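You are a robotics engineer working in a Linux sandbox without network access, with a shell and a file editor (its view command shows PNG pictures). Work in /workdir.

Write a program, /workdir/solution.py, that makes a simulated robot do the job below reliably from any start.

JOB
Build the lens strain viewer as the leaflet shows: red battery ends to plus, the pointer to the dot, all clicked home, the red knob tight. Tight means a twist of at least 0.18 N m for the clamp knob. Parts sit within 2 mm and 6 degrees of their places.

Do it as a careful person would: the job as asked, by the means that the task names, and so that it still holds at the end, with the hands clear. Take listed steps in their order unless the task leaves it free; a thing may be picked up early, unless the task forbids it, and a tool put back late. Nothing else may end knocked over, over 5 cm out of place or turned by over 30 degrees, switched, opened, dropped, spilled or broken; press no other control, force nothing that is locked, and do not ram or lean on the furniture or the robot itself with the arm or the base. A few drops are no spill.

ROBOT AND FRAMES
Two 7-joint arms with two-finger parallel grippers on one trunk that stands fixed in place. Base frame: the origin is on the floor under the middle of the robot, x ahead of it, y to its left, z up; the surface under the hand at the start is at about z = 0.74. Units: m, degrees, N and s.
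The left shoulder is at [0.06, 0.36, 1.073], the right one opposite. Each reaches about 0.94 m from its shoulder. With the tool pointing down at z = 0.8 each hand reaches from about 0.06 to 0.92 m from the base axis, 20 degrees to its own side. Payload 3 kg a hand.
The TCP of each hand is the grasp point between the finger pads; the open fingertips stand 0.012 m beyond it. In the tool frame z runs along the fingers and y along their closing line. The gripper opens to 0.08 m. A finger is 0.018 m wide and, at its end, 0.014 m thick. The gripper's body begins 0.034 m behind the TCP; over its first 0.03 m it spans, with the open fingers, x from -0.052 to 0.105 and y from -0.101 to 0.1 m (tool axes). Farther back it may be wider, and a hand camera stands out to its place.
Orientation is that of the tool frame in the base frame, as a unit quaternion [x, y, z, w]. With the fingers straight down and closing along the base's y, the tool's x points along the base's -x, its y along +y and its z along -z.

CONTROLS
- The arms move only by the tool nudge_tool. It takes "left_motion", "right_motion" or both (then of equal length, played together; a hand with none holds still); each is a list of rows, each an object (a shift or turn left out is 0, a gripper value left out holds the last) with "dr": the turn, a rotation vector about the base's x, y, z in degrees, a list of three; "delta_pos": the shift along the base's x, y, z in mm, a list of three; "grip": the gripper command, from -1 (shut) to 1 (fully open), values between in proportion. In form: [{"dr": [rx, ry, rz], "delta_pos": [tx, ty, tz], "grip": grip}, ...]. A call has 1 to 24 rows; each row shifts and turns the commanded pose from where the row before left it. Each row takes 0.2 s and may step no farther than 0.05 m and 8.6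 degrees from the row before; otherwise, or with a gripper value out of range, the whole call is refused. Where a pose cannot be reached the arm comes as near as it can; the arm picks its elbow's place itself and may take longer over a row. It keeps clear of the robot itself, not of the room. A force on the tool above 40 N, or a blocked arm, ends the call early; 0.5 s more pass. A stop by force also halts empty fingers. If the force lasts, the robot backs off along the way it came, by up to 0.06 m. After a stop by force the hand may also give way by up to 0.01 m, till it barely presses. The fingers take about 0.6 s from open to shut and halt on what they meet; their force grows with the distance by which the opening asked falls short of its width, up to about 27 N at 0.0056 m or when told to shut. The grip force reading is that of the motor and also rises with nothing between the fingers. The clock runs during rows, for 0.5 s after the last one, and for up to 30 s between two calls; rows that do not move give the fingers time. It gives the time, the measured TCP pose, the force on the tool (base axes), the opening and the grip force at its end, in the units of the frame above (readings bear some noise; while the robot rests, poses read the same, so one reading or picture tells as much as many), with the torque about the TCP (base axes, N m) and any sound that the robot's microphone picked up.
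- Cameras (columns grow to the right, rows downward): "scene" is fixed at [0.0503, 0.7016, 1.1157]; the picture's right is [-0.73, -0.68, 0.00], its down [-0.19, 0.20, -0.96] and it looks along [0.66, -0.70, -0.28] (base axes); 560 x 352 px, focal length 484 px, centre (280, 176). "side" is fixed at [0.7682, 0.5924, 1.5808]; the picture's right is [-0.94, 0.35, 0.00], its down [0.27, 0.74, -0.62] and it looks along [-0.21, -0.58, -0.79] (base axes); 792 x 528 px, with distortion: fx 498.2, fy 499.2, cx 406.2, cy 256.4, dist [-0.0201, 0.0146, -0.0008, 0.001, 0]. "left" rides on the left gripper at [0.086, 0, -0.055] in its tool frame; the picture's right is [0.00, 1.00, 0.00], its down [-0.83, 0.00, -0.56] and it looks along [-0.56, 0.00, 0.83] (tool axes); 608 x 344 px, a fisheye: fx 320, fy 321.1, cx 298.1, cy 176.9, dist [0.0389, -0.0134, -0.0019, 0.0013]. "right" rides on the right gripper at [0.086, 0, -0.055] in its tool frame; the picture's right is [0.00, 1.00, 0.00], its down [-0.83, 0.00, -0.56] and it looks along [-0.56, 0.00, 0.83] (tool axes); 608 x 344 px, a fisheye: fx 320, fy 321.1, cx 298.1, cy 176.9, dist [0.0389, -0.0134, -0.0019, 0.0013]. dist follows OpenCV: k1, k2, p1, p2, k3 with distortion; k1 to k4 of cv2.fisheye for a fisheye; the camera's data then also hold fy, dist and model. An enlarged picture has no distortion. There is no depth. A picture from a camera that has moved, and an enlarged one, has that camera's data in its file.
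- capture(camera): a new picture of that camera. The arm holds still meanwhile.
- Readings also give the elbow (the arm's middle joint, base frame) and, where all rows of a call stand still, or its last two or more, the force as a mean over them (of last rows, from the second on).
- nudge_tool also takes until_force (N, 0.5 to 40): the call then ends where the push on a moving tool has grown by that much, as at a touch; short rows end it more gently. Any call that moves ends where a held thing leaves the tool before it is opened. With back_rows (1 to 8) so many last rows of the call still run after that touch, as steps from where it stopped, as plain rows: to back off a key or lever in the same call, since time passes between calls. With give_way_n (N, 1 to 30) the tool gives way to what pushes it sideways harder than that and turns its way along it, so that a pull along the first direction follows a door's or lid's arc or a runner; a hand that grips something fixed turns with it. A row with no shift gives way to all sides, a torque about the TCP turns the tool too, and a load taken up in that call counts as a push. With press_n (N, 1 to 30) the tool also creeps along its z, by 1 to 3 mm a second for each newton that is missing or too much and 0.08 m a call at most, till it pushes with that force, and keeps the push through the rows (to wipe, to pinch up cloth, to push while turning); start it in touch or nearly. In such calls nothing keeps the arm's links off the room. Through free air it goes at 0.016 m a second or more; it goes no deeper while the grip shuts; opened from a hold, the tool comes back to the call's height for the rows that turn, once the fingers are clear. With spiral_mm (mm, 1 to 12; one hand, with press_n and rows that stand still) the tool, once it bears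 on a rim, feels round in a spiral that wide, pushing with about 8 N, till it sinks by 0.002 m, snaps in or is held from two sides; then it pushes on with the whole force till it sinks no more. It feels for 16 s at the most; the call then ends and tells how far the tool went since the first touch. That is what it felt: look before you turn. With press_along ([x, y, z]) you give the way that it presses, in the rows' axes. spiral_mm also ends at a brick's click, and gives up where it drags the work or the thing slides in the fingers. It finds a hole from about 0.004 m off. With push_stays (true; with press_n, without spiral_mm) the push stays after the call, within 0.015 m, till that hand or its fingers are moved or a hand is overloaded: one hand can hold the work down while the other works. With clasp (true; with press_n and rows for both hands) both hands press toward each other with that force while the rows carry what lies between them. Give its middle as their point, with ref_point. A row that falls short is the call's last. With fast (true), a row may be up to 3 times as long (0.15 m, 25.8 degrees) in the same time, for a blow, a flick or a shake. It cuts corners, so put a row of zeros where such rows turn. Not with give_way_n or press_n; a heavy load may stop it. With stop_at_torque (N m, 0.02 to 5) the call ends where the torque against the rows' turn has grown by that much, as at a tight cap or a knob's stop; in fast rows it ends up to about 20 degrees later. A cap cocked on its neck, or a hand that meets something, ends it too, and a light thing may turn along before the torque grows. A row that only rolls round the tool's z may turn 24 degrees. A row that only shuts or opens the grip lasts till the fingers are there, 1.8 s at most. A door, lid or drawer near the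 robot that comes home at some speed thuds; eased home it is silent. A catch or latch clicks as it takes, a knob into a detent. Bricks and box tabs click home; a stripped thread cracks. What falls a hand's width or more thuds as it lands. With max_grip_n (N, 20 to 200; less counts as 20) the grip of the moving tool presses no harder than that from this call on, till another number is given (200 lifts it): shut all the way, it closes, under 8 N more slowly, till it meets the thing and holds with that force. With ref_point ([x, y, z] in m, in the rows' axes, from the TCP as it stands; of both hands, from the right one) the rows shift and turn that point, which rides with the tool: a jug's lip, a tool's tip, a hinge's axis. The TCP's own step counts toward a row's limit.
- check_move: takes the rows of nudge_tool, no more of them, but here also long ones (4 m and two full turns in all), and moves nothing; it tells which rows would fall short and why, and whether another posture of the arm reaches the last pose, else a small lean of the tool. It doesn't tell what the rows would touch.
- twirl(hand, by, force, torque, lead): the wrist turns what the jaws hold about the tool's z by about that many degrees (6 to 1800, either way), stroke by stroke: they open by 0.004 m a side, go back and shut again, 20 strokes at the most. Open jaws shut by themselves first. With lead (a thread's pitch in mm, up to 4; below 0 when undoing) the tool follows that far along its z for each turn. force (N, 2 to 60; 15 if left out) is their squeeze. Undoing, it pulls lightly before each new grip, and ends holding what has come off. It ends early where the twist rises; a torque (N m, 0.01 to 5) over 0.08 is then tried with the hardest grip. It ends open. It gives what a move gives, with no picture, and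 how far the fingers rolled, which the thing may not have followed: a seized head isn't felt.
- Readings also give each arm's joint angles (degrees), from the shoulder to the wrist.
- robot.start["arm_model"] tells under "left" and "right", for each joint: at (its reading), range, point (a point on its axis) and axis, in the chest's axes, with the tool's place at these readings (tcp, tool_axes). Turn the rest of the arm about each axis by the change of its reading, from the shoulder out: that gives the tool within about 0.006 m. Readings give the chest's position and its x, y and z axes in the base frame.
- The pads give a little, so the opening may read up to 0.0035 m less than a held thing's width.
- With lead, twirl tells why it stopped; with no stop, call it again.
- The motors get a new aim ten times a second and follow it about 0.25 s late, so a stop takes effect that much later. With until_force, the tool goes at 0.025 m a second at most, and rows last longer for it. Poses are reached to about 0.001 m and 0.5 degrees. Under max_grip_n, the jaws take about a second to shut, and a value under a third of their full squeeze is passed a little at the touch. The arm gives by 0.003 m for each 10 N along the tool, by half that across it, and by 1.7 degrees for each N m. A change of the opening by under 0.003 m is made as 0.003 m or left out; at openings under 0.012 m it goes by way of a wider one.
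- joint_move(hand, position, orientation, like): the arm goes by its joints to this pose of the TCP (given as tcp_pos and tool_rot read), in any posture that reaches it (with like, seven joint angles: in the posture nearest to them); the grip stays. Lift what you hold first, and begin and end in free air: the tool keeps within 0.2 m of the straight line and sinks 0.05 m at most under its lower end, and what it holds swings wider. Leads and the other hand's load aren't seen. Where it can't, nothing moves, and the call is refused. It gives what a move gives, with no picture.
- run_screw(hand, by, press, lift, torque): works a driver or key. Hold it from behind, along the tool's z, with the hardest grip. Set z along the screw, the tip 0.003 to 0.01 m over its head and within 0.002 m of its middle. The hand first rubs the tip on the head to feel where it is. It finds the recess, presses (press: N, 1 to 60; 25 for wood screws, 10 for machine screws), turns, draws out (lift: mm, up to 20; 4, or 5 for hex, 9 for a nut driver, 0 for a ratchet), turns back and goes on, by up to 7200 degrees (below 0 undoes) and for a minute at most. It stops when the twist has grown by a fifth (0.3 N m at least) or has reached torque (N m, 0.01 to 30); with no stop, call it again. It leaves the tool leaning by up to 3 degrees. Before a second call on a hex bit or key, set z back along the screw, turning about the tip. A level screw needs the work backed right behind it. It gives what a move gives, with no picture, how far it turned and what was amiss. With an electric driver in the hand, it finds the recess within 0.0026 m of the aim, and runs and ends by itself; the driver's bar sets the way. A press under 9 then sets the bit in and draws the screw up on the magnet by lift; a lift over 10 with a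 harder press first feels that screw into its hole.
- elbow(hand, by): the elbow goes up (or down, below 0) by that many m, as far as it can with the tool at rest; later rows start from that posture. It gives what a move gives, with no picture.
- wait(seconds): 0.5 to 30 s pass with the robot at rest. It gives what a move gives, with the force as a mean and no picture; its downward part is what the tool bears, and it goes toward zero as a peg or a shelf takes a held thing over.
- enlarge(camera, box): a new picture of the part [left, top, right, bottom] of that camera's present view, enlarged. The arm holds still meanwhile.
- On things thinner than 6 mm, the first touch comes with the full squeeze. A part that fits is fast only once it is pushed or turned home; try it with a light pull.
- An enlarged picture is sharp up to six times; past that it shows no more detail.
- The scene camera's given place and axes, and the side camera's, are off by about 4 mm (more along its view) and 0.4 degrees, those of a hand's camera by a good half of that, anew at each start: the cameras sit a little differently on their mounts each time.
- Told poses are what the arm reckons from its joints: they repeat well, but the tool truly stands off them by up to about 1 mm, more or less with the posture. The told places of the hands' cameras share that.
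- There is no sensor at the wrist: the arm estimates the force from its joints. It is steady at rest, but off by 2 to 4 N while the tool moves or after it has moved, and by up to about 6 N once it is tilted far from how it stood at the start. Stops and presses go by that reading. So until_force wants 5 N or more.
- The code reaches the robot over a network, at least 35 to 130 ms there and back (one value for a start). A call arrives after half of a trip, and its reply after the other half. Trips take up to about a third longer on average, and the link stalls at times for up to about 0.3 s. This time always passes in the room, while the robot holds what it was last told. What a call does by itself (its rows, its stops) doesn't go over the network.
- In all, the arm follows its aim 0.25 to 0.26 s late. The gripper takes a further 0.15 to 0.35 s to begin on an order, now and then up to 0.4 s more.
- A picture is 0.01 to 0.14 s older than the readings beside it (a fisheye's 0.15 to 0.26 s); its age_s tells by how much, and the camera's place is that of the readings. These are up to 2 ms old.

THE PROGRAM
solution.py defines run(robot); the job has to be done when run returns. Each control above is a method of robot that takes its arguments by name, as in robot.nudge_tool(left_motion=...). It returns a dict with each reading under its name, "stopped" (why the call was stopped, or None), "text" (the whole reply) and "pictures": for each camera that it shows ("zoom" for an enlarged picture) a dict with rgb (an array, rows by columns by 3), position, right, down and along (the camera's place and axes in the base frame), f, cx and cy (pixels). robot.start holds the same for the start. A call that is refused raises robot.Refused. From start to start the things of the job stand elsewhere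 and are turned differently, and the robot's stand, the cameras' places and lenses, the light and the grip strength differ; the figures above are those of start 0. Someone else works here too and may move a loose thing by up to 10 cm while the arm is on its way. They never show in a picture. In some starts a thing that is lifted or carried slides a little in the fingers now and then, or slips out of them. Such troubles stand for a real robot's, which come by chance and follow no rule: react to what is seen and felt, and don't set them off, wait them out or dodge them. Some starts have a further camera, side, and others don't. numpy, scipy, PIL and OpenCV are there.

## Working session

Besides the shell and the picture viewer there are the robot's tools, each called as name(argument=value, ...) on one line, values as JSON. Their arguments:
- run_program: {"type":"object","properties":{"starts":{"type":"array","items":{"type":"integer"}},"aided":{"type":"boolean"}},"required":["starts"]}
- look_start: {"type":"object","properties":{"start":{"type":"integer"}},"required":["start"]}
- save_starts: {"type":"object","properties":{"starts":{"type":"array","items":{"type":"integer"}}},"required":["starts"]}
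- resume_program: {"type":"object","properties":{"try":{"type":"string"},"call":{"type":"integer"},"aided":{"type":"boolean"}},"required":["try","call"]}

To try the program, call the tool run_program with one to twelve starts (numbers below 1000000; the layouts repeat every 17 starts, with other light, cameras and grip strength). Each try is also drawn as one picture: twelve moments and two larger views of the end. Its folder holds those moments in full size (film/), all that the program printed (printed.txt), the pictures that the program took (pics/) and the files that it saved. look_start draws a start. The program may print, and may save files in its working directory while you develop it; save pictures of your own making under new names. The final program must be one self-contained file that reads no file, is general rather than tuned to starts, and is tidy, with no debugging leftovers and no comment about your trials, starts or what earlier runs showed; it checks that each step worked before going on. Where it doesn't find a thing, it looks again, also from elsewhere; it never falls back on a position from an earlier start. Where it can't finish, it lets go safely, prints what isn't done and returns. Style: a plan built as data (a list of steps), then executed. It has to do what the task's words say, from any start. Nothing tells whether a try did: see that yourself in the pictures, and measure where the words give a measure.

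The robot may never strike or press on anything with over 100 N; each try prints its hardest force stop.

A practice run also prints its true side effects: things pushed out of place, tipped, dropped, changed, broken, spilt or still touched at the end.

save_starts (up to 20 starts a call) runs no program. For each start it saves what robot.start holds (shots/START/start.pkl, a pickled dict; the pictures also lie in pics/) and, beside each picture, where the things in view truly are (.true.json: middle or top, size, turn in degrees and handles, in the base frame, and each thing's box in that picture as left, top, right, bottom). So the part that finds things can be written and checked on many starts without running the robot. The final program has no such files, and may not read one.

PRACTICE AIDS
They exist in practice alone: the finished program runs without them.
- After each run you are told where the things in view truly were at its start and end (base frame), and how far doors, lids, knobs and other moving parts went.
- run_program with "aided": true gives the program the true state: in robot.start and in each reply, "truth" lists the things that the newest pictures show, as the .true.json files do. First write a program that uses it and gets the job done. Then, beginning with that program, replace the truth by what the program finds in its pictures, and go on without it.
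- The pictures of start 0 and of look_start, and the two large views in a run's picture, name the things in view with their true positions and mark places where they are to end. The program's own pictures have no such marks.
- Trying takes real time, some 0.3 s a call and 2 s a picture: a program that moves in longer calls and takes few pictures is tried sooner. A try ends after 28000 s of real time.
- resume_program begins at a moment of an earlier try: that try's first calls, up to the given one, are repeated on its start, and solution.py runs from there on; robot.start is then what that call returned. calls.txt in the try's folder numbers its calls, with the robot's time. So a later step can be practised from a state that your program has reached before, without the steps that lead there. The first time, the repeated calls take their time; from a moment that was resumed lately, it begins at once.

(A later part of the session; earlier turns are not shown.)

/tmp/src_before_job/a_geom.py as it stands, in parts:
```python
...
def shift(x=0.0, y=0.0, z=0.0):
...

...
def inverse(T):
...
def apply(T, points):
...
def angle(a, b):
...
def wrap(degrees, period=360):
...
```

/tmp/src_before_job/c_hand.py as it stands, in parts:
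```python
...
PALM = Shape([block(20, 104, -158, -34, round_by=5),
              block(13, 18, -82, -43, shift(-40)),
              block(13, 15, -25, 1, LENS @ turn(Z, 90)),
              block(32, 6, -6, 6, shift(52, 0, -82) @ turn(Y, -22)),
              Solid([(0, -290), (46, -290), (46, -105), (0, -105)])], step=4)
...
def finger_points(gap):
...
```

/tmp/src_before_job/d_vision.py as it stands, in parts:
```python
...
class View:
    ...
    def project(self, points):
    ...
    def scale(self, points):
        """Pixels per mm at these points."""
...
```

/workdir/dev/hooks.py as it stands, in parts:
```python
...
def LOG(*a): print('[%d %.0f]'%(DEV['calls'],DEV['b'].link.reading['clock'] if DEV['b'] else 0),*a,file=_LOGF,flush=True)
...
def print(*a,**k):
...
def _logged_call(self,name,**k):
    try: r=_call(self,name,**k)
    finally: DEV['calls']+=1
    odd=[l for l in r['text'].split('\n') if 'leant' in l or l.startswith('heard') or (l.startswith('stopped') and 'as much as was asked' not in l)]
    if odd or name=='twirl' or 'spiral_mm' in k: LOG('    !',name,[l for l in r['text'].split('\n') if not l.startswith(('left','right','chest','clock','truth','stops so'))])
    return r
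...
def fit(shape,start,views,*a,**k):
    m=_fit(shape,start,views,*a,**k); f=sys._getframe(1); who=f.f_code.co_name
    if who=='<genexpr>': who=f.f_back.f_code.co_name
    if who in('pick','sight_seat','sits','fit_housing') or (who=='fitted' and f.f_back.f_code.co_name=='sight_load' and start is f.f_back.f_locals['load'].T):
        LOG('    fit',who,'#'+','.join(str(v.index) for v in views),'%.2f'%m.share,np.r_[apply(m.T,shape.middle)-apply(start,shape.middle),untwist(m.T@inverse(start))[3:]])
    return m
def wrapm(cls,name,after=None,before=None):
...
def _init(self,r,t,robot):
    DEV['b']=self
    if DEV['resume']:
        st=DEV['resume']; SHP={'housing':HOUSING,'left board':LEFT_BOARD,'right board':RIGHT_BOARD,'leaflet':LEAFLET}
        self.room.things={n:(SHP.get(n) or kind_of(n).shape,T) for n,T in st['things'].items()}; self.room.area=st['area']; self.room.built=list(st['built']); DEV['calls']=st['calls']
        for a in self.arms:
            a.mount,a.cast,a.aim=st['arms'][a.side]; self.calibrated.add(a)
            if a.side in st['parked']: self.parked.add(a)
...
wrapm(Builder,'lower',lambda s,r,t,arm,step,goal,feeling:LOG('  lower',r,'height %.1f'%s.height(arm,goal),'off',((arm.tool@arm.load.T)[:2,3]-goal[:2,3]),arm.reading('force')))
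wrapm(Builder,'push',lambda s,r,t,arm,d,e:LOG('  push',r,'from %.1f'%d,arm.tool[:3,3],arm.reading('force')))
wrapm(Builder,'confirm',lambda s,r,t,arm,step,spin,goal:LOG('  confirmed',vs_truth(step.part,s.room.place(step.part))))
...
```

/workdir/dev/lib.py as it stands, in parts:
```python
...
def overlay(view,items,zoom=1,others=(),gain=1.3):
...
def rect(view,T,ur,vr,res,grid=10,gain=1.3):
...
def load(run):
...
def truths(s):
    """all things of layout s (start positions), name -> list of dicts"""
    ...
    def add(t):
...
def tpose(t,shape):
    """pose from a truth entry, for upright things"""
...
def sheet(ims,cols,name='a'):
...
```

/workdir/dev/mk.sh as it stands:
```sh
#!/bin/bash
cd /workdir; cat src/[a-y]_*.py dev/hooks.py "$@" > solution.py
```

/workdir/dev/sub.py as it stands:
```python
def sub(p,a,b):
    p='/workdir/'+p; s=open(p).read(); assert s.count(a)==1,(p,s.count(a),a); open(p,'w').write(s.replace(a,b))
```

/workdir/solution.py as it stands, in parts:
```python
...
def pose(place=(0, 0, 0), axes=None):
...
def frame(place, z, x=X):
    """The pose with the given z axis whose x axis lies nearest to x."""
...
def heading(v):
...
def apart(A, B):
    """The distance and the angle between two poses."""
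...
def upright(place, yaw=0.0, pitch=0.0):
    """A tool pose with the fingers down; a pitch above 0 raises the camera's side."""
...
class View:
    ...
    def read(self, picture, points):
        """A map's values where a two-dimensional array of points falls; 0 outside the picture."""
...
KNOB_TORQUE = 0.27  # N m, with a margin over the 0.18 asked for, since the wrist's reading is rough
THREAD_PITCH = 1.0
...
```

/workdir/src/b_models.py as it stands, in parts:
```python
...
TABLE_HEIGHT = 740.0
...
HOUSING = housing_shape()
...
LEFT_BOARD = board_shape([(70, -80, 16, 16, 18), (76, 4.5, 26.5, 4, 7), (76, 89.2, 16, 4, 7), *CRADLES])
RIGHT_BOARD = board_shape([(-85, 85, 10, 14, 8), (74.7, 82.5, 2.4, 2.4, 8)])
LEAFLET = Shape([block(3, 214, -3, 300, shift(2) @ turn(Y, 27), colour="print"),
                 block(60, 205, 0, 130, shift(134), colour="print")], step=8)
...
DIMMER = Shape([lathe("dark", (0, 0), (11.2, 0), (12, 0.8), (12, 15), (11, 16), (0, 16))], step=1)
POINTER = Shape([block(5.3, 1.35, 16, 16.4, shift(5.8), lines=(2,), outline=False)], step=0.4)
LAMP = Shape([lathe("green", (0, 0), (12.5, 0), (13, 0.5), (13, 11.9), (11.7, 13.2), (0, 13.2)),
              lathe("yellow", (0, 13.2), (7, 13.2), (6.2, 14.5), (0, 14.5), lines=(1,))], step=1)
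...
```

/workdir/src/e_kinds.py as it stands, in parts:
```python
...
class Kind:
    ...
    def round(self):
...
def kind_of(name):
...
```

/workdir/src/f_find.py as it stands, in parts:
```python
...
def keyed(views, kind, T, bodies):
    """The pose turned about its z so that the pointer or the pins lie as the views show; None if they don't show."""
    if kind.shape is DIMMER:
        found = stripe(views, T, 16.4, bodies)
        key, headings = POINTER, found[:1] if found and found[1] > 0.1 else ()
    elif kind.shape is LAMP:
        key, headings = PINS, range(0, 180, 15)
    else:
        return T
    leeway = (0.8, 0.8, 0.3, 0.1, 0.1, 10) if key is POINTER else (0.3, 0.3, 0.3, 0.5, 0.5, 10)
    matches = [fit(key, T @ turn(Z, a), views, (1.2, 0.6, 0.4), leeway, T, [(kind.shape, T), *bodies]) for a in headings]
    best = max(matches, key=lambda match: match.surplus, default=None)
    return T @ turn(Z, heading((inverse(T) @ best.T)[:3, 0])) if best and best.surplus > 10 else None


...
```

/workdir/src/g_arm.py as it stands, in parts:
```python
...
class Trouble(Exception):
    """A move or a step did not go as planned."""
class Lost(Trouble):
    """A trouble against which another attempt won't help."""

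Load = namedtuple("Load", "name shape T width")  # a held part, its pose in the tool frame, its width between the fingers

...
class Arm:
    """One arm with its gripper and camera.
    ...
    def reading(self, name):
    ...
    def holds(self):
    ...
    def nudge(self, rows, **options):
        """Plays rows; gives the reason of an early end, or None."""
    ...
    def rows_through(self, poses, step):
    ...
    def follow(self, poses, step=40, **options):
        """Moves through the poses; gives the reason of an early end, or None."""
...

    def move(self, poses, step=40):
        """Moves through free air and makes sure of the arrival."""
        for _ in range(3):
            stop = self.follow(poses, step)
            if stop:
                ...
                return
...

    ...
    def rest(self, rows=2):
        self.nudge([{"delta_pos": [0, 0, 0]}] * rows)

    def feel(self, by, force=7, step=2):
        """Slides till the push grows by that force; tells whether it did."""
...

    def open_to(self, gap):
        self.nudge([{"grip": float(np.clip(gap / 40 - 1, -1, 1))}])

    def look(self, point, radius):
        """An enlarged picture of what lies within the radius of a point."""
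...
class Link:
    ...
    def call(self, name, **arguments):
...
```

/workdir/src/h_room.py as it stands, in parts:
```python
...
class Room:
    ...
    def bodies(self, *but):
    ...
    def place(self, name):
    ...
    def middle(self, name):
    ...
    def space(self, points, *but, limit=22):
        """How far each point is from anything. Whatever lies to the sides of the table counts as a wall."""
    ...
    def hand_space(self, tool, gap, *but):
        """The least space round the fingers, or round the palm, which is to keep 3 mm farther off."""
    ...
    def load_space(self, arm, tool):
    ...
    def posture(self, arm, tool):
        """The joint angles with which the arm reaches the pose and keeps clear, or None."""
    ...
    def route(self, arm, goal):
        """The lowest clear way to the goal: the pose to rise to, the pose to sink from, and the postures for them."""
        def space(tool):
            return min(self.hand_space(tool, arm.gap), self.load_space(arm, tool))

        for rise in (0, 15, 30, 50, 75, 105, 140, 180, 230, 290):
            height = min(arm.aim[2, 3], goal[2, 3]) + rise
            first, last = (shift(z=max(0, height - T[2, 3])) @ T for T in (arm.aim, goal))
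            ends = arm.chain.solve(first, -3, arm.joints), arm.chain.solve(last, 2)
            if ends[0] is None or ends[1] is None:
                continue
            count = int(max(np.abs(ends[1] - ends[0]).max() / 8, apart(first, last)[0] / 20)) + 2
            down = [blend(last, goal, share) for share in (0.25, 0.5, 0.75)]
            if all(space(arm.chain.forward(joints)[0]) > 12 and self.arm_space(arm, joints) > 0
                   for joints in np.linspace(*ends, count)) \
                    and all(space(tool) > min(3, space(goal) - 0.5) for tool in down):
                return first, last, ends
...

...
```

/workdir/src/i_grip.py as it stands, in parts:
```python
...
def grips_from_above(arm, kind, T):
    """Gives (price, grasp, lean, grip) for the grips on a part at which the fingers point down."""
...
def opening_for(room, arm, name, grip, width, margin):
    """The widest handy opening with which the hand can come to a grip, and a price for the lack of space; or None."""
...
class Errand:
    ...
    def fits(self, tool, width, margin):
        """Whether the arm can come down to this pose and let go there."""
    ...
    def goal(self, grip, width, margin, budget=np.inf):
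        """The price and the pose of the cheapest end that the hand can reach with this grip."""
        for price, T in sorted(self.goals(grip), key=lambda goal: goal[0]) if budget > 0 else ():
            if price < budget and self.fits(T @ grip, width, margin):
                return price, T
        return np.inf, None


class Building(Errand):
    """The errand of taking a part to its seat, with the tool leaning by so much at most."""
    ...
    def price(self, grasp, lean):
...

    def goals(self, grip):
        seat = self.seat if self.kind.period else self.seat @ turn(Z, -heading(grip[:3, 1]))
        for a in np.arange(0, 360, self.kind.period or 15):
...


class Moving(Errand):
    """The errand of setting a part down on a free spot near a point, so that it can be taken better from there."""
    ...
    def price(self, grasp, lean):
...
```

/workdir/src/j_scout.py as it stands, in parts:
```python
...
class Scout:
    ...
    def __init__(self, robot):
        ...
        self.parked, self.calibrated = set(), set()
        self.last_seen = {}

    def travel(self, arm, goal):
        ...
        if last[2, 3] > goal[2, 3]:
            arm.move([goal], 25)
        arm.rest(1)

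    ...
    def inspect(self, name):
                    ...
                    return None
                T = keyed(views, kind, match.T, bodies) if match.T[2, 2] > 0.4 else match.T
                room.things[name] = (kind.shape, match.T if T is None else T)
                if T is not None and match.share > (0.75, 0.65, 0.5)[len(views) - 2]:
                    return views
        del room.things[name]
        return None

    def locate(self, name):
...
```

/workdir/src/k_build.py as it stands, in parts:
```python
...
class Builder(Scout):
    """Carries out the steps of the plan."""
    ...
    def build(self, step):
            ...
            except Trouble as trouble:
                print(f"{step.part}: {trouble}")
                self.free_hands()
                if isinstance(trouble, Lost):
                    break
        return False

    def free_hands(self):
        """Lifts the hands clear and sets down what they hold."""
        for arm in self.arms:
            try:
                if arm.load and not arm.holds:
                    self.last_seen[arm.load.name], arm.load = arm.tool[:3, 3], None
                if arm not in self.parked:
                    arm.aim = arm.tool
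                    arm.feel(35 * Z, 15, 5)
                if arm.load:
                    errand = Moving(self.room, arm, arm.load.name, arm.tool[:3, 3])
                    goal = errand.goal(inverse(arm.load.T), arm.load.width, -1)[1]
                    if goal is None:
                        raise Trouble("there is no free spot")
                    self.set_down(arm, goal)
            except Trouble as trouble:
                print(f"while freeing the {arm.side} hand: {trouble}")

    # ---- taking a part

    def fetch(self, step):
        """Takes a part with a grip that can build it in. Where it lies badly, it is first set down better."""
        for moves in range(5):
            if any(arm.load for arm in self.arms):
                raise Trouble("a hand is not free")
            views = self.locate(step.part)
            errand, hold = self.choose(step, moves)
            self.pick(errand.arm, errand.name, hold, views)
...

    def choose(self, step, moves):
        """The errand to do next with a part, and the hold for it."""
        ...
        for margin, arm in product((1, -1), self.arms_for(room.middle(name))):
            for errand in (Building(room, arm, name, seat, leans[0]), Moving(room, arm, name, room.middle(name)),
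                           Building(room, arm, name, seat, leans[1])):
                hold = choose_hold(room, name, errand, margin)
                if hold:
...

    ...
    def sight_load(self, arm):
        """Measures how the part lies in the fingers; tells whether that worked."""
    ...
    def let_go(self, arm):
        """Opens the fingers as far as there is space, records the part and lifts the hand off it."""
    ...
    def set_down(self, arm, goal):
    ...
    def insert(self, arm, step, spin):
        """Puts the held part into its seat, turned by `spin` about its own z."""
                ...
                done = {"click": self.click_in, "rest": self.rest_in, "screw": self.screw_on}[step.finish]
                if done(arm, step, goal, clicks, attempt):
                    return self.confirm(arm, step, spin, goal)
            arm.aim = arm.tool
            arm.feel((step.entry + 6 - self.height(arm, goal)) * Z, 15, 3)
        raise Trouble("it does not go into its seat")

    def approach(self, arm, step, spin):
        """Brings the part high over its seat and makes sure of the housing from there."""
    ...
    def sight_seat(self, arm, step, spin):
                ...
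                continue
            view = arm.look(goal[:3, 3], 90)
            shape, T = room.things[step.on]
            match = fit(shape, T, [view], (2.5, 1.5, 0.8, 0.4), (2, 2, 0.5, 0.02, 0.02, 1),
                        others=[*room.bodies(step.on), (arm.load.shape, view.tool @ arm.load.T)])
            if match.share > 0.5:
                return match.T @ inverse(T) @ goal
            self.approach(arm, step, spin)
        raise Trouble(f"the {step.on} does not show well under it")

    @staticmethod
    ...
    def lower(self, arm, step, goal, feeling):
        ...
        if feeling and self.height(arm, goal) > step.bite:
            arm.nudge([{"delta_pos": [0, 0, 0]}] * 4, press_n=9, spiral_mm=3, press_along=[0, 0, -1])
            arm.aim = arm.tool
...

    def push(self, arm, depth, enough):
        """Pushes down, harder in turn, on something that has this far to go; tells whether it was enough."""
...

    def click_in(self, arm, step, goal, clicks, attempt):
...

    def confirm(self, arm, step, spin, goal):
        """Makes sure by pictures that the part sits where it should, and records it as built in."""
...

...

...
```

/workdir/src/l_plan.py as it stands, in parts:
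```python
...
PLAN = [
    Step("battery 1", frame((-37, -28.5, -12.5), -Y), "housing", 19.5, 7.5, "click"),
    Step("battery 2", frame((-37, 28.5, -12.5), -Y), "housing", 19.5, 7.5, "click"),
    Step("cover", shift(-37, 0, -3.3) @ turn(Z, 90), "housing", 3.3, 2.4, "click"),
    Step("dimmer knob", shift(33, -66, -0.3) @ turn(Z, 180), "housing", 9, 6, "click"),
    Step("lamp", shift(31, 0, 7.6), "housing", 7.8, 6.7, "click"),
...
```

```bash
cd /workdir && cat >> dev/lib.py <<'E'
SHP={'housing':HOUSING,'left board':LEFT_BOARD,'right board':RIGHT_BOARD,'leaflet':LEAFLET}
def offline(run,part,things=None):
    """a Builder without a robot, from a saved state"""
    st=pickle.load(open(glob.glob('/workdir/runs/%s*/state_%s.pkl'%(run,part.replace(' ','_')))[0],'rb'))
    class R: start=st['start']
    b=Builder(R); b.room.things={n:(SHP.get(n) or kind_of(n).shape,T) for n,T in (things or st['things']).items()}; b.room.area=st['area']; b.room.built=list(st['built'])
    return b
STEP={s.part:s for s in PLAN}
E
cat > /tmp/a.py <<'E'
import sys; sys.path.insert(0,'dev')
from lib import *
V=load('030_start48'); b=offline('030_start48','dimmer knob',V[49].things); room=b.room; name='dimmer knob'; arm=b.arms[1]
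T=room.place(name); print(T)
e=Moving(room,arm,name,room.middle(name)); print(e.spots)
opts=sorted([(p+e.price(g,l),p,l,g,grip) for p,g,l,grip in grips_from_above(arm,e.kind,T)],key=lambda o:o[0])
for tot,p,l,g,grip in opts[:60:2]:
    tool=T@grip; way=opening_for(room,arm,name,grip,g.width,1)
    print('%.0f %.0f lean %d'%(tot,p,l),g.point[2],'tilt %.0f'%angle(tool[:3,2],-Z),'z %.0f'%tool[2,3],'fing %.1f palm %.1f'%(room.space(apply(tool,finger_points(24)),name).min(),room.space(apply(tool,PALM.points),name).min()),room.posture(arm,tool) is not None,way,way and e.goal(grip,24,1)[0])
E
python /tmp/a.py
```

```text
[[  -0.     -0.71    0.71  724.24]
 [   0.01    0.71    0.71 -308.57]
 [  -1.      0.01    0.    751.96]
 [   0.      0.      0.      1.  ]]
[array([ 729.88, -302.25,  740.  ]), array([ 729.88, -382.25,  740.  ]), array([ 709.88, -502.25,  740.  ])]
7 7 lean -54 9 tilt 36 z 757 fing 1.8 palm -14.7 False None None
10 10 lean -42 9 tilt 48 z 756 fing 1.3 palm -33.4 False None None
14 14 lean -54 9 tilt 36 z 758 fing 3.1 palm -13.9 False None None
15 15 lean -48 9 tilt 42 z 758 fing 2.6 palm -23.0 False None None
16 16 lean -48 12 tilt 42 z 756 fing 1.5 palm -24.3 False None None
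17 17 lean 36 9 tilt 54 z 756 fing 1.2 palm -45.5 False None None
18 18 lean -36 9 tilt 54 z 756 fing 2.1 palm -44.6 False None None
18 18 lean -54 9 tilt 39 z 757 fing -4.4 palm -3.0 False None None
19 19 lean -36 12 tilt 54 z 756 fing 1.2 palm -45.5 False None None
19 19 lean -48 9 tilt 44 z 756 fing -4.7 palm -29.5 False None None
20 20 lean -42 9 tilt 50 z 756 fing -4.9 palm -40.3 False None None
21 21 lean -36 9 tilt 55 z 755 fing -5.0 palm -49.4 False None None
23 23 lean 42 9 tilt 48 z 757 fing 2.3 palm -33.4 False None None
24 24 lean 42 12 tilt 48 z 756 fing 1.3 palm -34.7 False None None
25 25 lean -42 12 tilt 48 z 757 fing 2.3 palm -34.7 False None None
25 13 lean -60 9 tilt 30 z 758 fing 3.6 palm -4.3 False None None
25 25 lean -54 9 tilt 39 z 758 fing -3.3 palm -19.1 False None None
26 26 lean -36 12 tilt 54 z 756 fing 2.1 palm -45.5 False None None
26 26 lean -54 12 tilt 39 z 757 fing -4.4 palm -3.0 False None None
26 26 lean -48 9 tilt 44 z 757 fing -3.7 palm -11.3 False None None
26 26 lean 42 9 tilt 50 z 756 fing -4.9 palm -40.3 False None None
26 14 lean 48 9 tilt 42 z 756 fing 1.5 palm -23.4 False None None
27 27 lean -48 12 tilt 44 z 756 fing -4.7 palm -12.1 False None None
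27 27 lean -54 6 tilt 36 z 757 fing 1.8 palm -12.6 False None None
27 27 lean -42 9 tilt 50 z 757 fing -4.0 palm -39.4 False None None
27 27 lean 36 9 tilt 55 z 755 fing -5.0 palm -36.8 False None None
28 28 lean -42 12 tilt 50 z 756 fing -4.9 palm -25.1 False None None
28 28 lean -48 6 tilt 42 z 756 fing 1.5 palm -23.4 False None None
28 28 lean -36 9 tilt 55 z 756 fing -4.2 palm -50.3 False None None
29 5 lean -66 9 tilt 24 z 757 fing 2.8 palm -3.0 False None None
```

```bash
cd /workdir && cat > /tmp/b.py <<'E'
import sys; sys.path.insert(0,'dev')
from lib import *
V=load('030_start47')
L=[v for v in V if v.tag=='lamp:look_round'][:8]
for v in L: print(v.index,v.side,v.tool[:3,3].round(),'pitch %.0f'%(np.degrees(np.arcsin(v.tool[2,0]))),'elev %.0f'%(90-angle(v.eye-v.point,Z)))
sheet([cv2.resize(overlay(v,[(LAMP,v.things['lamp'])] if 'lamp' in v.things else []),(360,360)) for v in L],4)
E
python /tmp/b.py
```

```text
51 right [ 369. -200.  837.] pitch -28 elev 28
52 right [ 389. -144.  838.] pitch -28 elev 28
53 right [ 354. -114.  838.] pitch -28 elev 28
54 right [ 390. -176.  838.] pitch -28 elev 28
55 right [ 380. -173.  976.] pitch 14 elev 70
56 right [ 310. -173.  977.] pitch 14 elev 70
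57 right [ 339. -123.  977.] pitch 14 elev 70
58 right [ 353. -206.  837.] pitch -28 elev 28
```

View /workdir/pics/a.png

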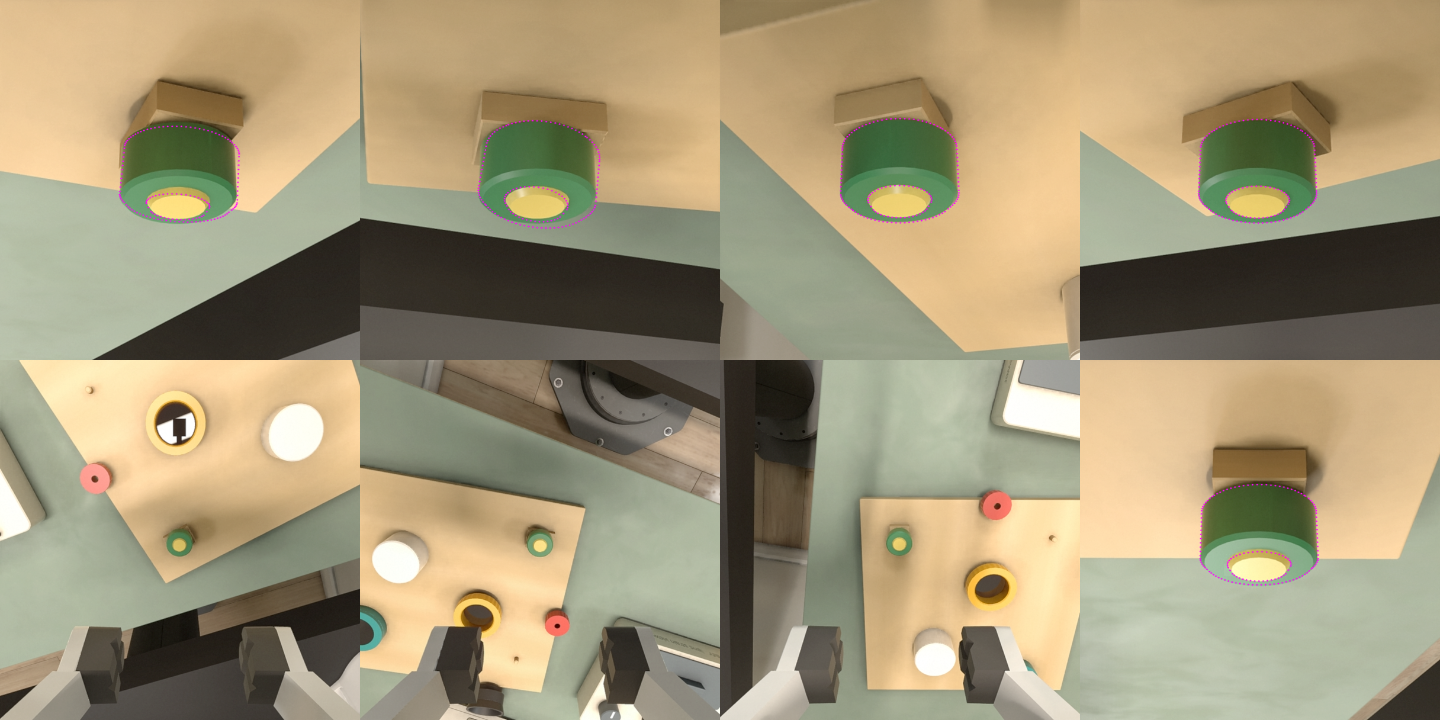

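```bash
cd /workdir && cat > /tmp/b.py <<'E'
import sys; sys.path.insert(0,'dev')
from lib import *
for s in range(17):
    t=truths(s); l=t.get('lamp module'); b=t.get('right strain viewer parts board')
    if l and b:
        B=tpose(b[0],RIGHT_BOARD); print(s,apply(inverse(B),np.array(l[0]['centre'])*1000).round(1),l[0]['tilt'],wrap(l[0]['yaw']-b[0]['yaw']))
ims=[]
for r in ('030_start34','030_start36','030_start48','029'):
    V=load(r); c=[]
    for v in V:
        if 'right board' in v.things:
            P=v.things['right board']@shift(-85,85,8)
            if v.holds(v.project(P[:3,3]),30) and v.side=='right': c.append((float(v.scale(P[:3,3])),v.index,P))
    if c: _,i,P=max(c,key=lambda a:a[0]); ims.append(cv2.resize(rect(V[i],P,(-20,20),(-20,20),0.1,5),(360,360)))
sheet(ims,4)
E
python /tmp/b.py; grep -h "fit sits" runs/029*/log.txt runs/030*/log.txt | awk '{$1="";$2="";print}' | cut -c10-80 | paste - - | head -20
```

```text
0 [170.4   9.2  -1. ] 180 30.0
1 [  64. -197.   -1.] 180 5.0
2 [118.1  84.1  11. ] 0 -48.0
3 [ 76. 176.  -1.] 180 154.0
4 [  5.8 -47.9  11. ] 0 142.0
5 [-51.2 104.2  11. ] 0 38.0
6 [-66.4 100.7  10. ] 32 0.0
7 [-156.9  120.5   -1. ] 180 -135.0
8 [172.1  78.1  -1. ] 180 -66.0
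9 [105.7 -94.2  11. ] 0 -134.0
10 [-19.2 181.7   1. ] 90 122.0
11 [-42.7 106.6  11. ] 0 -70.0
12 [-71. -24.  11.] 0 -26.0
13 [-85.5  85.1  12. ] 0 0.0
14 [-110.3  116.1   11. ] 0 -129.0
15 [114.  29.  11.] 0 109.0
16 [155.   5.   1.] 90 38.0
s #22 0.90 [ 0.6 0.1 1.2 -0.4 -0. -0.5]	s #31 0.94 [ 0.6 0.3 0.8 0.4 0. -0.3]
s #38 0.98 [-0.2 0.1 -1.1 -0. 0.2 -0.1]	s #45 1.00 [-0.1 -0.2 -0.4 0.1 0. 0. ]
s #52 1.00 [ 0.2 0.5 0.5 0.2 -0.2 0. ]	s #59 0.99 [ 0.3 0.2 -0.7 -0.2 0.4 -0. ]
s #66 0.99 [ 0.7 0.1 0.9 -0. 0.1 -0. ]	s #73 0.92 [ 0. -0.1 -0.4 -0.1 0.1 0.1]
s #80 0.77 [ 0.2 -0.8 -1.9 1.7 -0.1 -0.2]	s #81,82 0.76 [ 0. 0.1 -1.2 1.7 1.1 -0.1]
s #89 1.00 [-1.9 1.7 -0.7 -1.3 -0.3 -0. ]	s #90,91 0.94 [-0. -0.2 -0.5 0.3 1. 0. ]
s #100 1.00 [ 0.4 0.2 -0.5 -0.1 0.3 0. ]	s #107 0.99 [ 0.2 -0.2 -0.2 -0.1 0.1 -0. ]
s #26 0.95 [ 0.1 0.4 0.7 0.5 -0. -0.7]	s #35 0.96 [-0.1 0.1 1. 0.3 0. -0.3]
s #42 0.92 [ 0.1 -0.5 -1. 0.1 0.1 -0. ]	s #49 1.00 [ 0.1 0.3 -0.5 0.1 0. -0. ]
s #35 0.93 [ 0.6 0.1 1. 0.5 -0. -0.2]	s #44 0.86 [-0.2 -0.2 1.4 0.3 -0. 0.1]
s #57 0.97 [ 0. -0.1 -1. -0. 0.1 0. ]	s #64 1.00 [ 0. 0.5 -0.3 -0.2 -0. -0. ]
s #73 1.00 [ 1.7 0.6 1.1 -0.2 2.8 -0. ]	s #80 0.98 [ 0.1 0.2 -0.3 -0.2 0.3 0. ]
s #87 1.00 [ 0.1 0.6 0.3 -0.2 0.1 -0. ]	s #94 0.93 [ 0.2 -0.3 0.3 -0.1 0. -0.3]
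s #103 0.78 [-0.4 -0.7 -2.4 1.7 0. -0.4]	s #22 0.96 [-0.3 0.3 0.6 0.8 -0. -0.1]
s #35 0.95 [ 0.2 -0.3 1.8 0.3 0. -0.1]	s #43 0.94 [ 0.4 -0.4 -0.7 0.1 0.2 0. ]
s #50 1.00 [-0.3 0.1 -1. -0. -0.1 -0. ]	s #28 1.00 [ 0.5 0.1 0.4 0.9 0. -0.2]
s #35 0.93 [0.4 0.3 0.5 0.3 0. 0. ]	s #42 0.96 [ 0.1 -0.2 -1.2 0.1 0.1 -0.1]
```

View /workdir/pics/a.png

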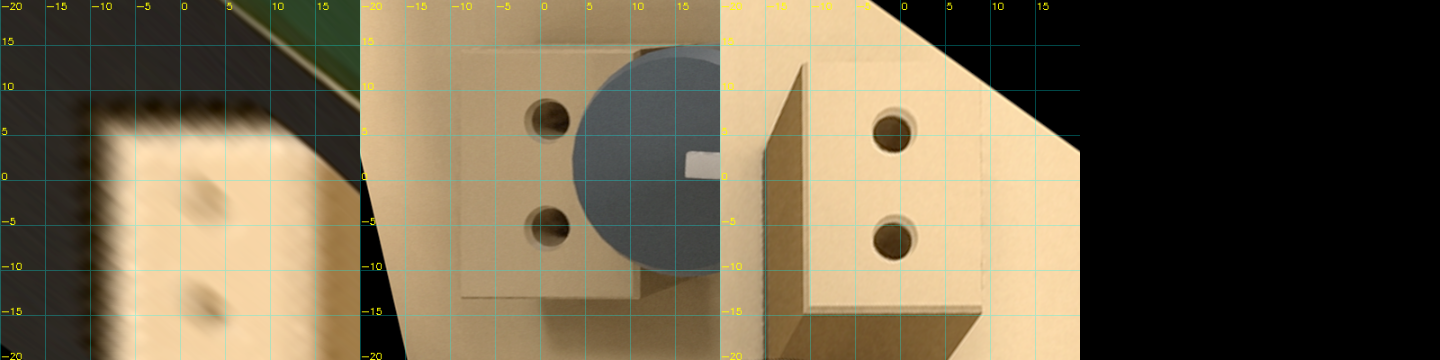

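```bash
cd /workdir && grep -c POINTER src/b_models.py src/f_find.py && cat > /tmp/e.py <<'E'
import sys; sys.path.insert(0,'dev')
from sub import sub
# pointer: also try the heading that is on record
sub('src/f_find.py','''        key, headings = POINTER, found[:1] if found and found[1] > 0.1 else ()
''','''        key, headings = POINTER, [found[0] if found and found[1] > 0.1 else 0]
''')
# arm: steered push, guarded descent
sub('src/g_arm.py','''    def open_to(self, gap):''','''    def press(self, enough):
        """Pushes down ever harder, till that is enough or the push is 31 N; tells whether it was enough.

        Under load the arm gives outward about its shoulder, which would jam the part, so it is steered against that.
        """
        if enough():
            return True
        self.rest(2)
        start, idle = self.tool[:3, 3], self.reading("force")
        out = (start - self.chain.points[0]) * (1, 1, 0)
        way = -Z - out * (self.chain.points[0, 2] - start[2]) / (out @ out)
        for _ in range(16):
            force = self.reading("force")
            if enough() or np.linalg.norm(force) > 31:
                break
            aside = 0.7 * (start - self.tool[:3, 3] + 0.25 * (force - idle)) * (1, 1, 0)
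            rows = self.rows_through([shift(*2 * way + aside) @ self.aim], 1.2)
            self.aim = shift(*2 * way + aside) @ self.aim
            self.nudge(rows + [STILL] * 2)
        self.follow([pose(self.tool[:3, 3], self.aim[:3, :3])], 3)
        return enough()

    def open_to(self, gap):''')
sub('src/g_arm.py','''        self.nudge([{"delta_pos": [0, 0, 0]}] * rows)''','''        self.nudge([STILL] * rows)''')
sub('src/g_arm.py','''Load = namedtuple(''','''STILL = {"delta_pos": [0, 0, 0]}
Load = namedtuple(''')
sub('src/g_arm.py','''    def move(self, poses, step=40):
        """Moves through free air and makes sure of the arrival."""
        for _ in range(3):
            stop = self.follow(poses, step)''','''    def move(self, poses, step=40, **options):
        """Moves through free air and makes sure of the arrival."""
        for _ in range(3):
            stop = self.follow(poses, step, **options)''')
sub('src/j_scout.py','''            arm.move([goal], 25)
''','''            arm.move([goal], 5, until_force=12)
''')
sub('src/h_room.py','''        """The lowest clear way to the goal: the pose to rise to, the pose to sink from, and the postures for them."""
        def space(tool):
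            return min(self.hand_space(tool, arm.gap), self.load_space(arm, tool))

        for rise in (0, 15, 30, 50, 75, 105, 140, 180, 230, 290):
            height = min(arm.aim[2, 3], goal[2, 3]) + rise
            first, last = (shift(z=max(0, height - T[2, 3])) @ T for T in (arm.aim, goal))
''','''        """The lowest clear way to the goal: the pose to rise to, the pose to sink from, and the postures for them.

        Both poses are above any loose part, so that one which is not on record is not struck.
        """
        def space(tool):
            return min(self.hand_space(tool, arm.gap), self.load_space(arm, tool))

        points = np.r_[finger_points(arm.gap), PALM.points]
        if arm.load:
            points = np.r_[points, apply(arm.load.T, arm.load.shape.points)]
        ups = [max(0, TABLE_HEIGHT + 52 - apply(T, points)[:, 2].min()) for T in (arm.aim, goal)]
        for rise in (0, 15, 30, 50, 75, 105, 140, 180, 230, 290):
            height = min(arm.aim[2, 3], goal[2, 3]) + rise
            first, last = (shift(z=max(up, height - T[2, 3])) @ T for up, T in zip(ups, (arm.aim, goal)))
''')
# regrasp look-ahead
sub('src/i_grip.py','''            if price < budget and self.fits(T @ grip, width, margin):
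                return price, T
        return np.inf, None
''','''            if price < budget and self.fits(T @ grip, width, margin) and self.leads_on(T):
                return price, T
        return np.inf, None

    def leads_on(self, T):
        return True
''')
sub('src/i_grip.py','''    def goals(self, grip):
        lean = 90 if''','''    def leads_on(self, T):
        """Whether a part that is to stand upright could be stood up from this pose."""
        if self.kind.rests[0] or T[2, 2] > 0.5:
            return True
        tool = upright(apply(T, self.kind.shape.middle) + 6 * Z, heading(T[:3, 2]), 48)
        return self.room.hand_space(tool, 60, self.name) > 1 \\
            and all(self.room.posture(self.arm, shift(z=up) @ tool) is not None for up in (0, 40))

    def goals(self, grip):
        lean = 90 if''')
# lamp in its holder; a part whose key doesn't show is set down elsewhere first
sub('src/j_scout.py','''                T = keyed(views, kind, match.T, bodies) if match.T[2, 2] > 0.4 else match.T
                room.things[name] = (kind.shape, match.T if T is None else T)
                if T is not None and match.share > (0.75, 0.65, 0.5)[len(views) - 2]:
                    return views
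        del room.things[name]
        return None
''','''                T = self.key(views, kind, match.T, bodies)
                room.things[name] = (kind.shape, match.T if T is None else T)
                self.heading_known = T is not None
                if match.share > (0.75, 0.65, 0.5)[len(views) - 2] and (self.heading_known or len(views) == 4):
                    return views
        del room.things[name]
        return None

    def key(self, views, kind, T, bodies):
        """The pose of a loose part, turned as its pointer or its pins lie; None if that can't be told."""
        if kind.shape is LAMP and "right board" in self.room.things:
            holder = self.room.place("right board") @ shift(-85, 85, 8)
            if apart(holder, T)[0] < 4 and T[2, 2] > 0.98:
                return frame(T[:3, 3], T[:3, 2], holder[:3, 0])
        return keyed(views, kind, T, bodies) if T[2, 2] > 0.4 else T
''')
sub('src/j_scout.py','''        self.last_seen = {}
''','''        self.last_seen, self.heading_known = {}, False
''')
sub('src/k_build.py','''            for errand in (Building(room, arm, name, seat, leans[0]), Moving(room, arm, name, room.middle(name)),
                           Building(room, arm, name, seat, leans[1])):
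                hold''','''            errands = [Moving(room, arm, name, room.middle(name))]
            if self.heading_known or kind_of(name).shape is not LAMP:
                errands = [Building(room, arm, name, seat, leans[0]), *errands, Building(room, arm, name, seat, leans[1])]
            for errand in errands:
                hold''')
# freeing the hands
sub('src/k_build.py','''                print(f"{step.part}: {trouble}")
                self.free_hands()
                if isinstance(trouble, Lost):
                    break
        return False

    def free_hands(self):
        """Lifts the hands clear and sets down what they hold."""
        for arm in self.arms:
            try:
                if arm.load and not arm.holds:
                    self.last_seen[arm.load.name], arm.load = arm.tool[:3, 3], None
                if arm not in self.parked:
                    arm.aim = arm.tool
                    arm.feel(35 * Z, 15, 5)
                if arm.load:
                    errand = Moving(self.room, arm, arm.load.name, arm.tool[:3, 3])
                    goal = errand.goal(inverse(arm.load.T), arm.load.width, -1)[1]
                    if goal is None:
                        raise Trouble("there is no free spot")
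                    self.set_down(arm, goal)
            except Trouble as trouble:
                print(f"while freeing the {arm.side} hand: {trouble}")
''','''                print(f"{step.part}: {trouble}")
                for arm in self.arms:
                    self.free_hand(arm)
                if isinstance(trouble, Lost):
                    break
        return False

    def free_hand(self, arm):
        """Lifts a hand clear and sets down what it holds: on a free spot, or failing that right below."""
        for way_out in (self.put_aside, self.put_below):
            if arm.load and not arm.holds:
                self.last_seen[arm.load.name], arm.load = arm.tool[:3, 3], None
            try:
                return way_out(arm)
            except Trouble as trouble:
                print(f"while freeing the {arm.side} hand: {trouble}")

    def put_aside(self, arm):
        if arm not in self.parked:
            arm.aim = arm.tool
            arm.feel(35 * Z, 15, 5)
        if arm.load:
            errand = Moving(self.room, arm, arm.load.name, arm.tool[:3, 3])
            goal = errand.goal(inverse(arm.load.T), arm.load.width, -1)[1]
            if goal is None:
                raise Trouble("there is no free spot")
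            self.set_down(arm, goal)

    def put_below(self, arm):
        if arm.load:
            arm.feel((TABLE_HEIGHT - arm.tool[2, 3]) * Z, 8, 5)
            self.let_go(arm)
''')
sub('src/k_build.py','''            if any(arm.load for arm in self.arms):
                raise Trouble("a hand is not free")''','''            if any(arm.load for arm in self.arms):
                raise Lost("a hand is not free")''')
# insertion
sub('src/k_build.py','''                if done(arm, step, goal, clicks, attempt):
                    return self.confirm(arm, step, spin, goal)
            arm.aim = arm.tool
            arm.feel((step.entry + 6 - self.height(arm, goal)) * Z, 15, 3)
        raise Trouble("it does not go into its seat")
''','''                if done(arm, step, goal, clicks):
                    return self.confirm(arm, step, spin, goal)
            self.draw_out(arm, step, goal)
        raise Trouble("it does not go into its seat")

    def draw_out(self, arm, step, goal):
        """Lifts the part off its seat again, and makes sure that nothing comes along with it."""
        arm.aim = arm.tool
        arm.feel((step.entry + 10 - self.height(arm, goal)) * Z, 15, 3)
        if self.sight_support(arm, step, goal) is None:
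            self.put_below(arm)
            raise Trouble(f"the {step.on} did not stay in its place")
''')
sub('src/k_build.py','''            view = arm.look(goal[:3, 3], 90)
            shape, T = room.things[step.on]
            match = fit(shape, T, [view], (2.5, 1.5, 0.8, 0.4), (2, 2, 0.5, 0.02, 0.02, 1),
                        others=[*room.bodies(step.on), (arm.load.shape, view.tool @ arm.load.T)])
            if match.share > 0.5:
                return match.T @ inverse(T) @ goal
            self.approach(arm, step, spin)
        raise Trouble(f"the {step.on} does not show well under it")
''','''            moved = self.sight_support(arm, step, goal)
            if moved is not None:
                return moved @ goal
            self.approach(arm, step, spin)
        raise Trouble(f"the {step.on} does not show well under it")

    def sight_support(self, arm, step, goal):
        """How the thing that is to take the held part stands off its record; None if it does not show there."""
        view = arm.look(goal[:3, 3], 90)
        shape, T = self.room.things[step.on]
        match = fit(shape, T, [view], (2.5, 1.5, 0.8, 0.4), (2, 2, 0.5, 0.02, 0.02, 1),
                    others=[*self.room.bodies(step.on), (arm.load.shape, view.tool @ arm.load.T)])
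        return match.T @ inverse(T) if match.share > 0.5 else None
''')
s=open('src/k_build.py').read()
a=s.index('    def push(self'); b=s.index('    def confirm(self')
s=s[:a]+'''    def click_in(self, arm, step, goal, clicks):
        """Pushes the part till it clicks: held in the fingers, and failing that with the fingertips on its top."""
        def clicked():
            return self.link.clicks > clicks

        if not arm.press(clicked) and self.sight_load(arm) and self.height(arm, goal) > 4.5:
            return False
        self.let_go(arm)
        if not clicked():
            shape, T = self.room.things[step.part]
            top = np.r_[self.room.middle(step.part)[:2], apply(T, shape.points)[:, 2].max()]
            arm.open_to(0)
            arm.move([frame(top + 30 * Z, -Z, arm.tool[:3, 0])], 10)
            arm.feel(-24 * Z)
            arm.press(clicked)
            arm.feel(32 * Z, 12, 5)
        if clicked():
            self.fast.add(step.part)
        else:
            print(f"{step.part}: pressed in fully, but no click was heard")
        return True

    def rest_in(self, arm, step, goal, clicks):
        if not arm.press(lambda: self.height(arm, goal) < 1.2):
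            return False
        self.let_go(arm)
        return True

    def screw_on(self, arm, step, goal, clicks):
        """Runs the knob down its thread till the twist rises with the knob at its seat's height."""
        load, arm.load = arm.load, None
        self.fast.add(step.part)
        self.room.things[step.part] = (load.shape, goal)
        tight = False
        for _ in range(6):
            reply = self.link.call("twirl", hand=arm.side, by=900, force=15, torque=KNOB_TORQUE, lead=THREAD_PITCH)
            arm.aim = arm.tool
            tight = "torque asked" in str(reply["stopped"]) and (arm.tool @ load.T)[2, 3] - goal[2, 3] < 1.5
            if tight:
                break
        arm.feel(32 * Z, 12, 5)
        if not tight:
            raise Lost("it does not come tight")
        return True

'''+s[b:]
s=s.replace('''arm.nudge([{"delta_pos": [0, 0, 0]}] * 4, press_n=9''','''arm.nudge([STILL] * 4, press_n=9''')
open('src/k_build.py','w').write(s)
sub('dev/hooks.py',"wrapm(Builder,'push',lambda s,r,t,arm,d,e:LOG('  push',r,'from %.1f'%d,arm.tool[:3,3],arm.reading('force')))",
"""_press=Arm.press
def _logged_press(self,enough):
    F=[]; z=self.tool[:3,3]
    def e(): F.append(self.reading('force')); return enough()
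    r=_press(self,e); F=np.array(F); LOG('  push',r,'steps %d'%(len(F)-2),'moved',self.tool[:3,3]-z,'max',F[np.abs(F).argmax(0),range(3)]); return r
Arm.press=_logged_press""")
sub('dev/hooks.py',"who in('pick','sight_seat',","who in('pick','sight_support',")
sub('dev/hooks.py',"""if not l.startswith(('left','right','chest','clock','truth','stops so'))])""","""if not l.startswith(('left','right','chest','clock','truth','stops so'))],*([np.array(r[k['hand']+'_tcp_pos'])*1000,r[k['hand']+'_moment']] if name=='twirl' else []))""")
E
python /tmp/e.py && dev/mk.sh && python -m pyflakes solution.py 2>/dev/null | head; cat > /tmp/a.py <<'E'
import sys,time; sys.path.insert(0,'dev')
from lib import *
V=load('030_start48'); b=offline('030_start48','dimmer knob',V[49].things); room=b.room; name='dimmer knob'
for k in range(3):
    t=time.time(); b.heading_known=True; e,h=b.choose(STEP[name],k); print(type(e).__name__,e.arm.side,'%.0f'%h.price,h.goal[:3,3],h.goal[:3,2],'%.1fs'%(time.time()-t))
    if isinstance(e,Building): break
    room.things[name]=(DIMMER,h.goal if h.goal[2,2]<.5 else shift(*h.goal[:2,3],740))
E
python /tmp/a.py
```

```text
src/b_models.py:1
src/f_find.py:2
Moving right 76 [ 704.22 -507.91  751.96] [0.71 0.71 0.  ] 0.8s
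Moving right 38 [ 711.54 -502.25  742.32] [-0.21  0.    0.98] 2.1s
Building right 6 [ 612.33 -110.79  777.85] [-0.  0.  1.] 0.4s
```

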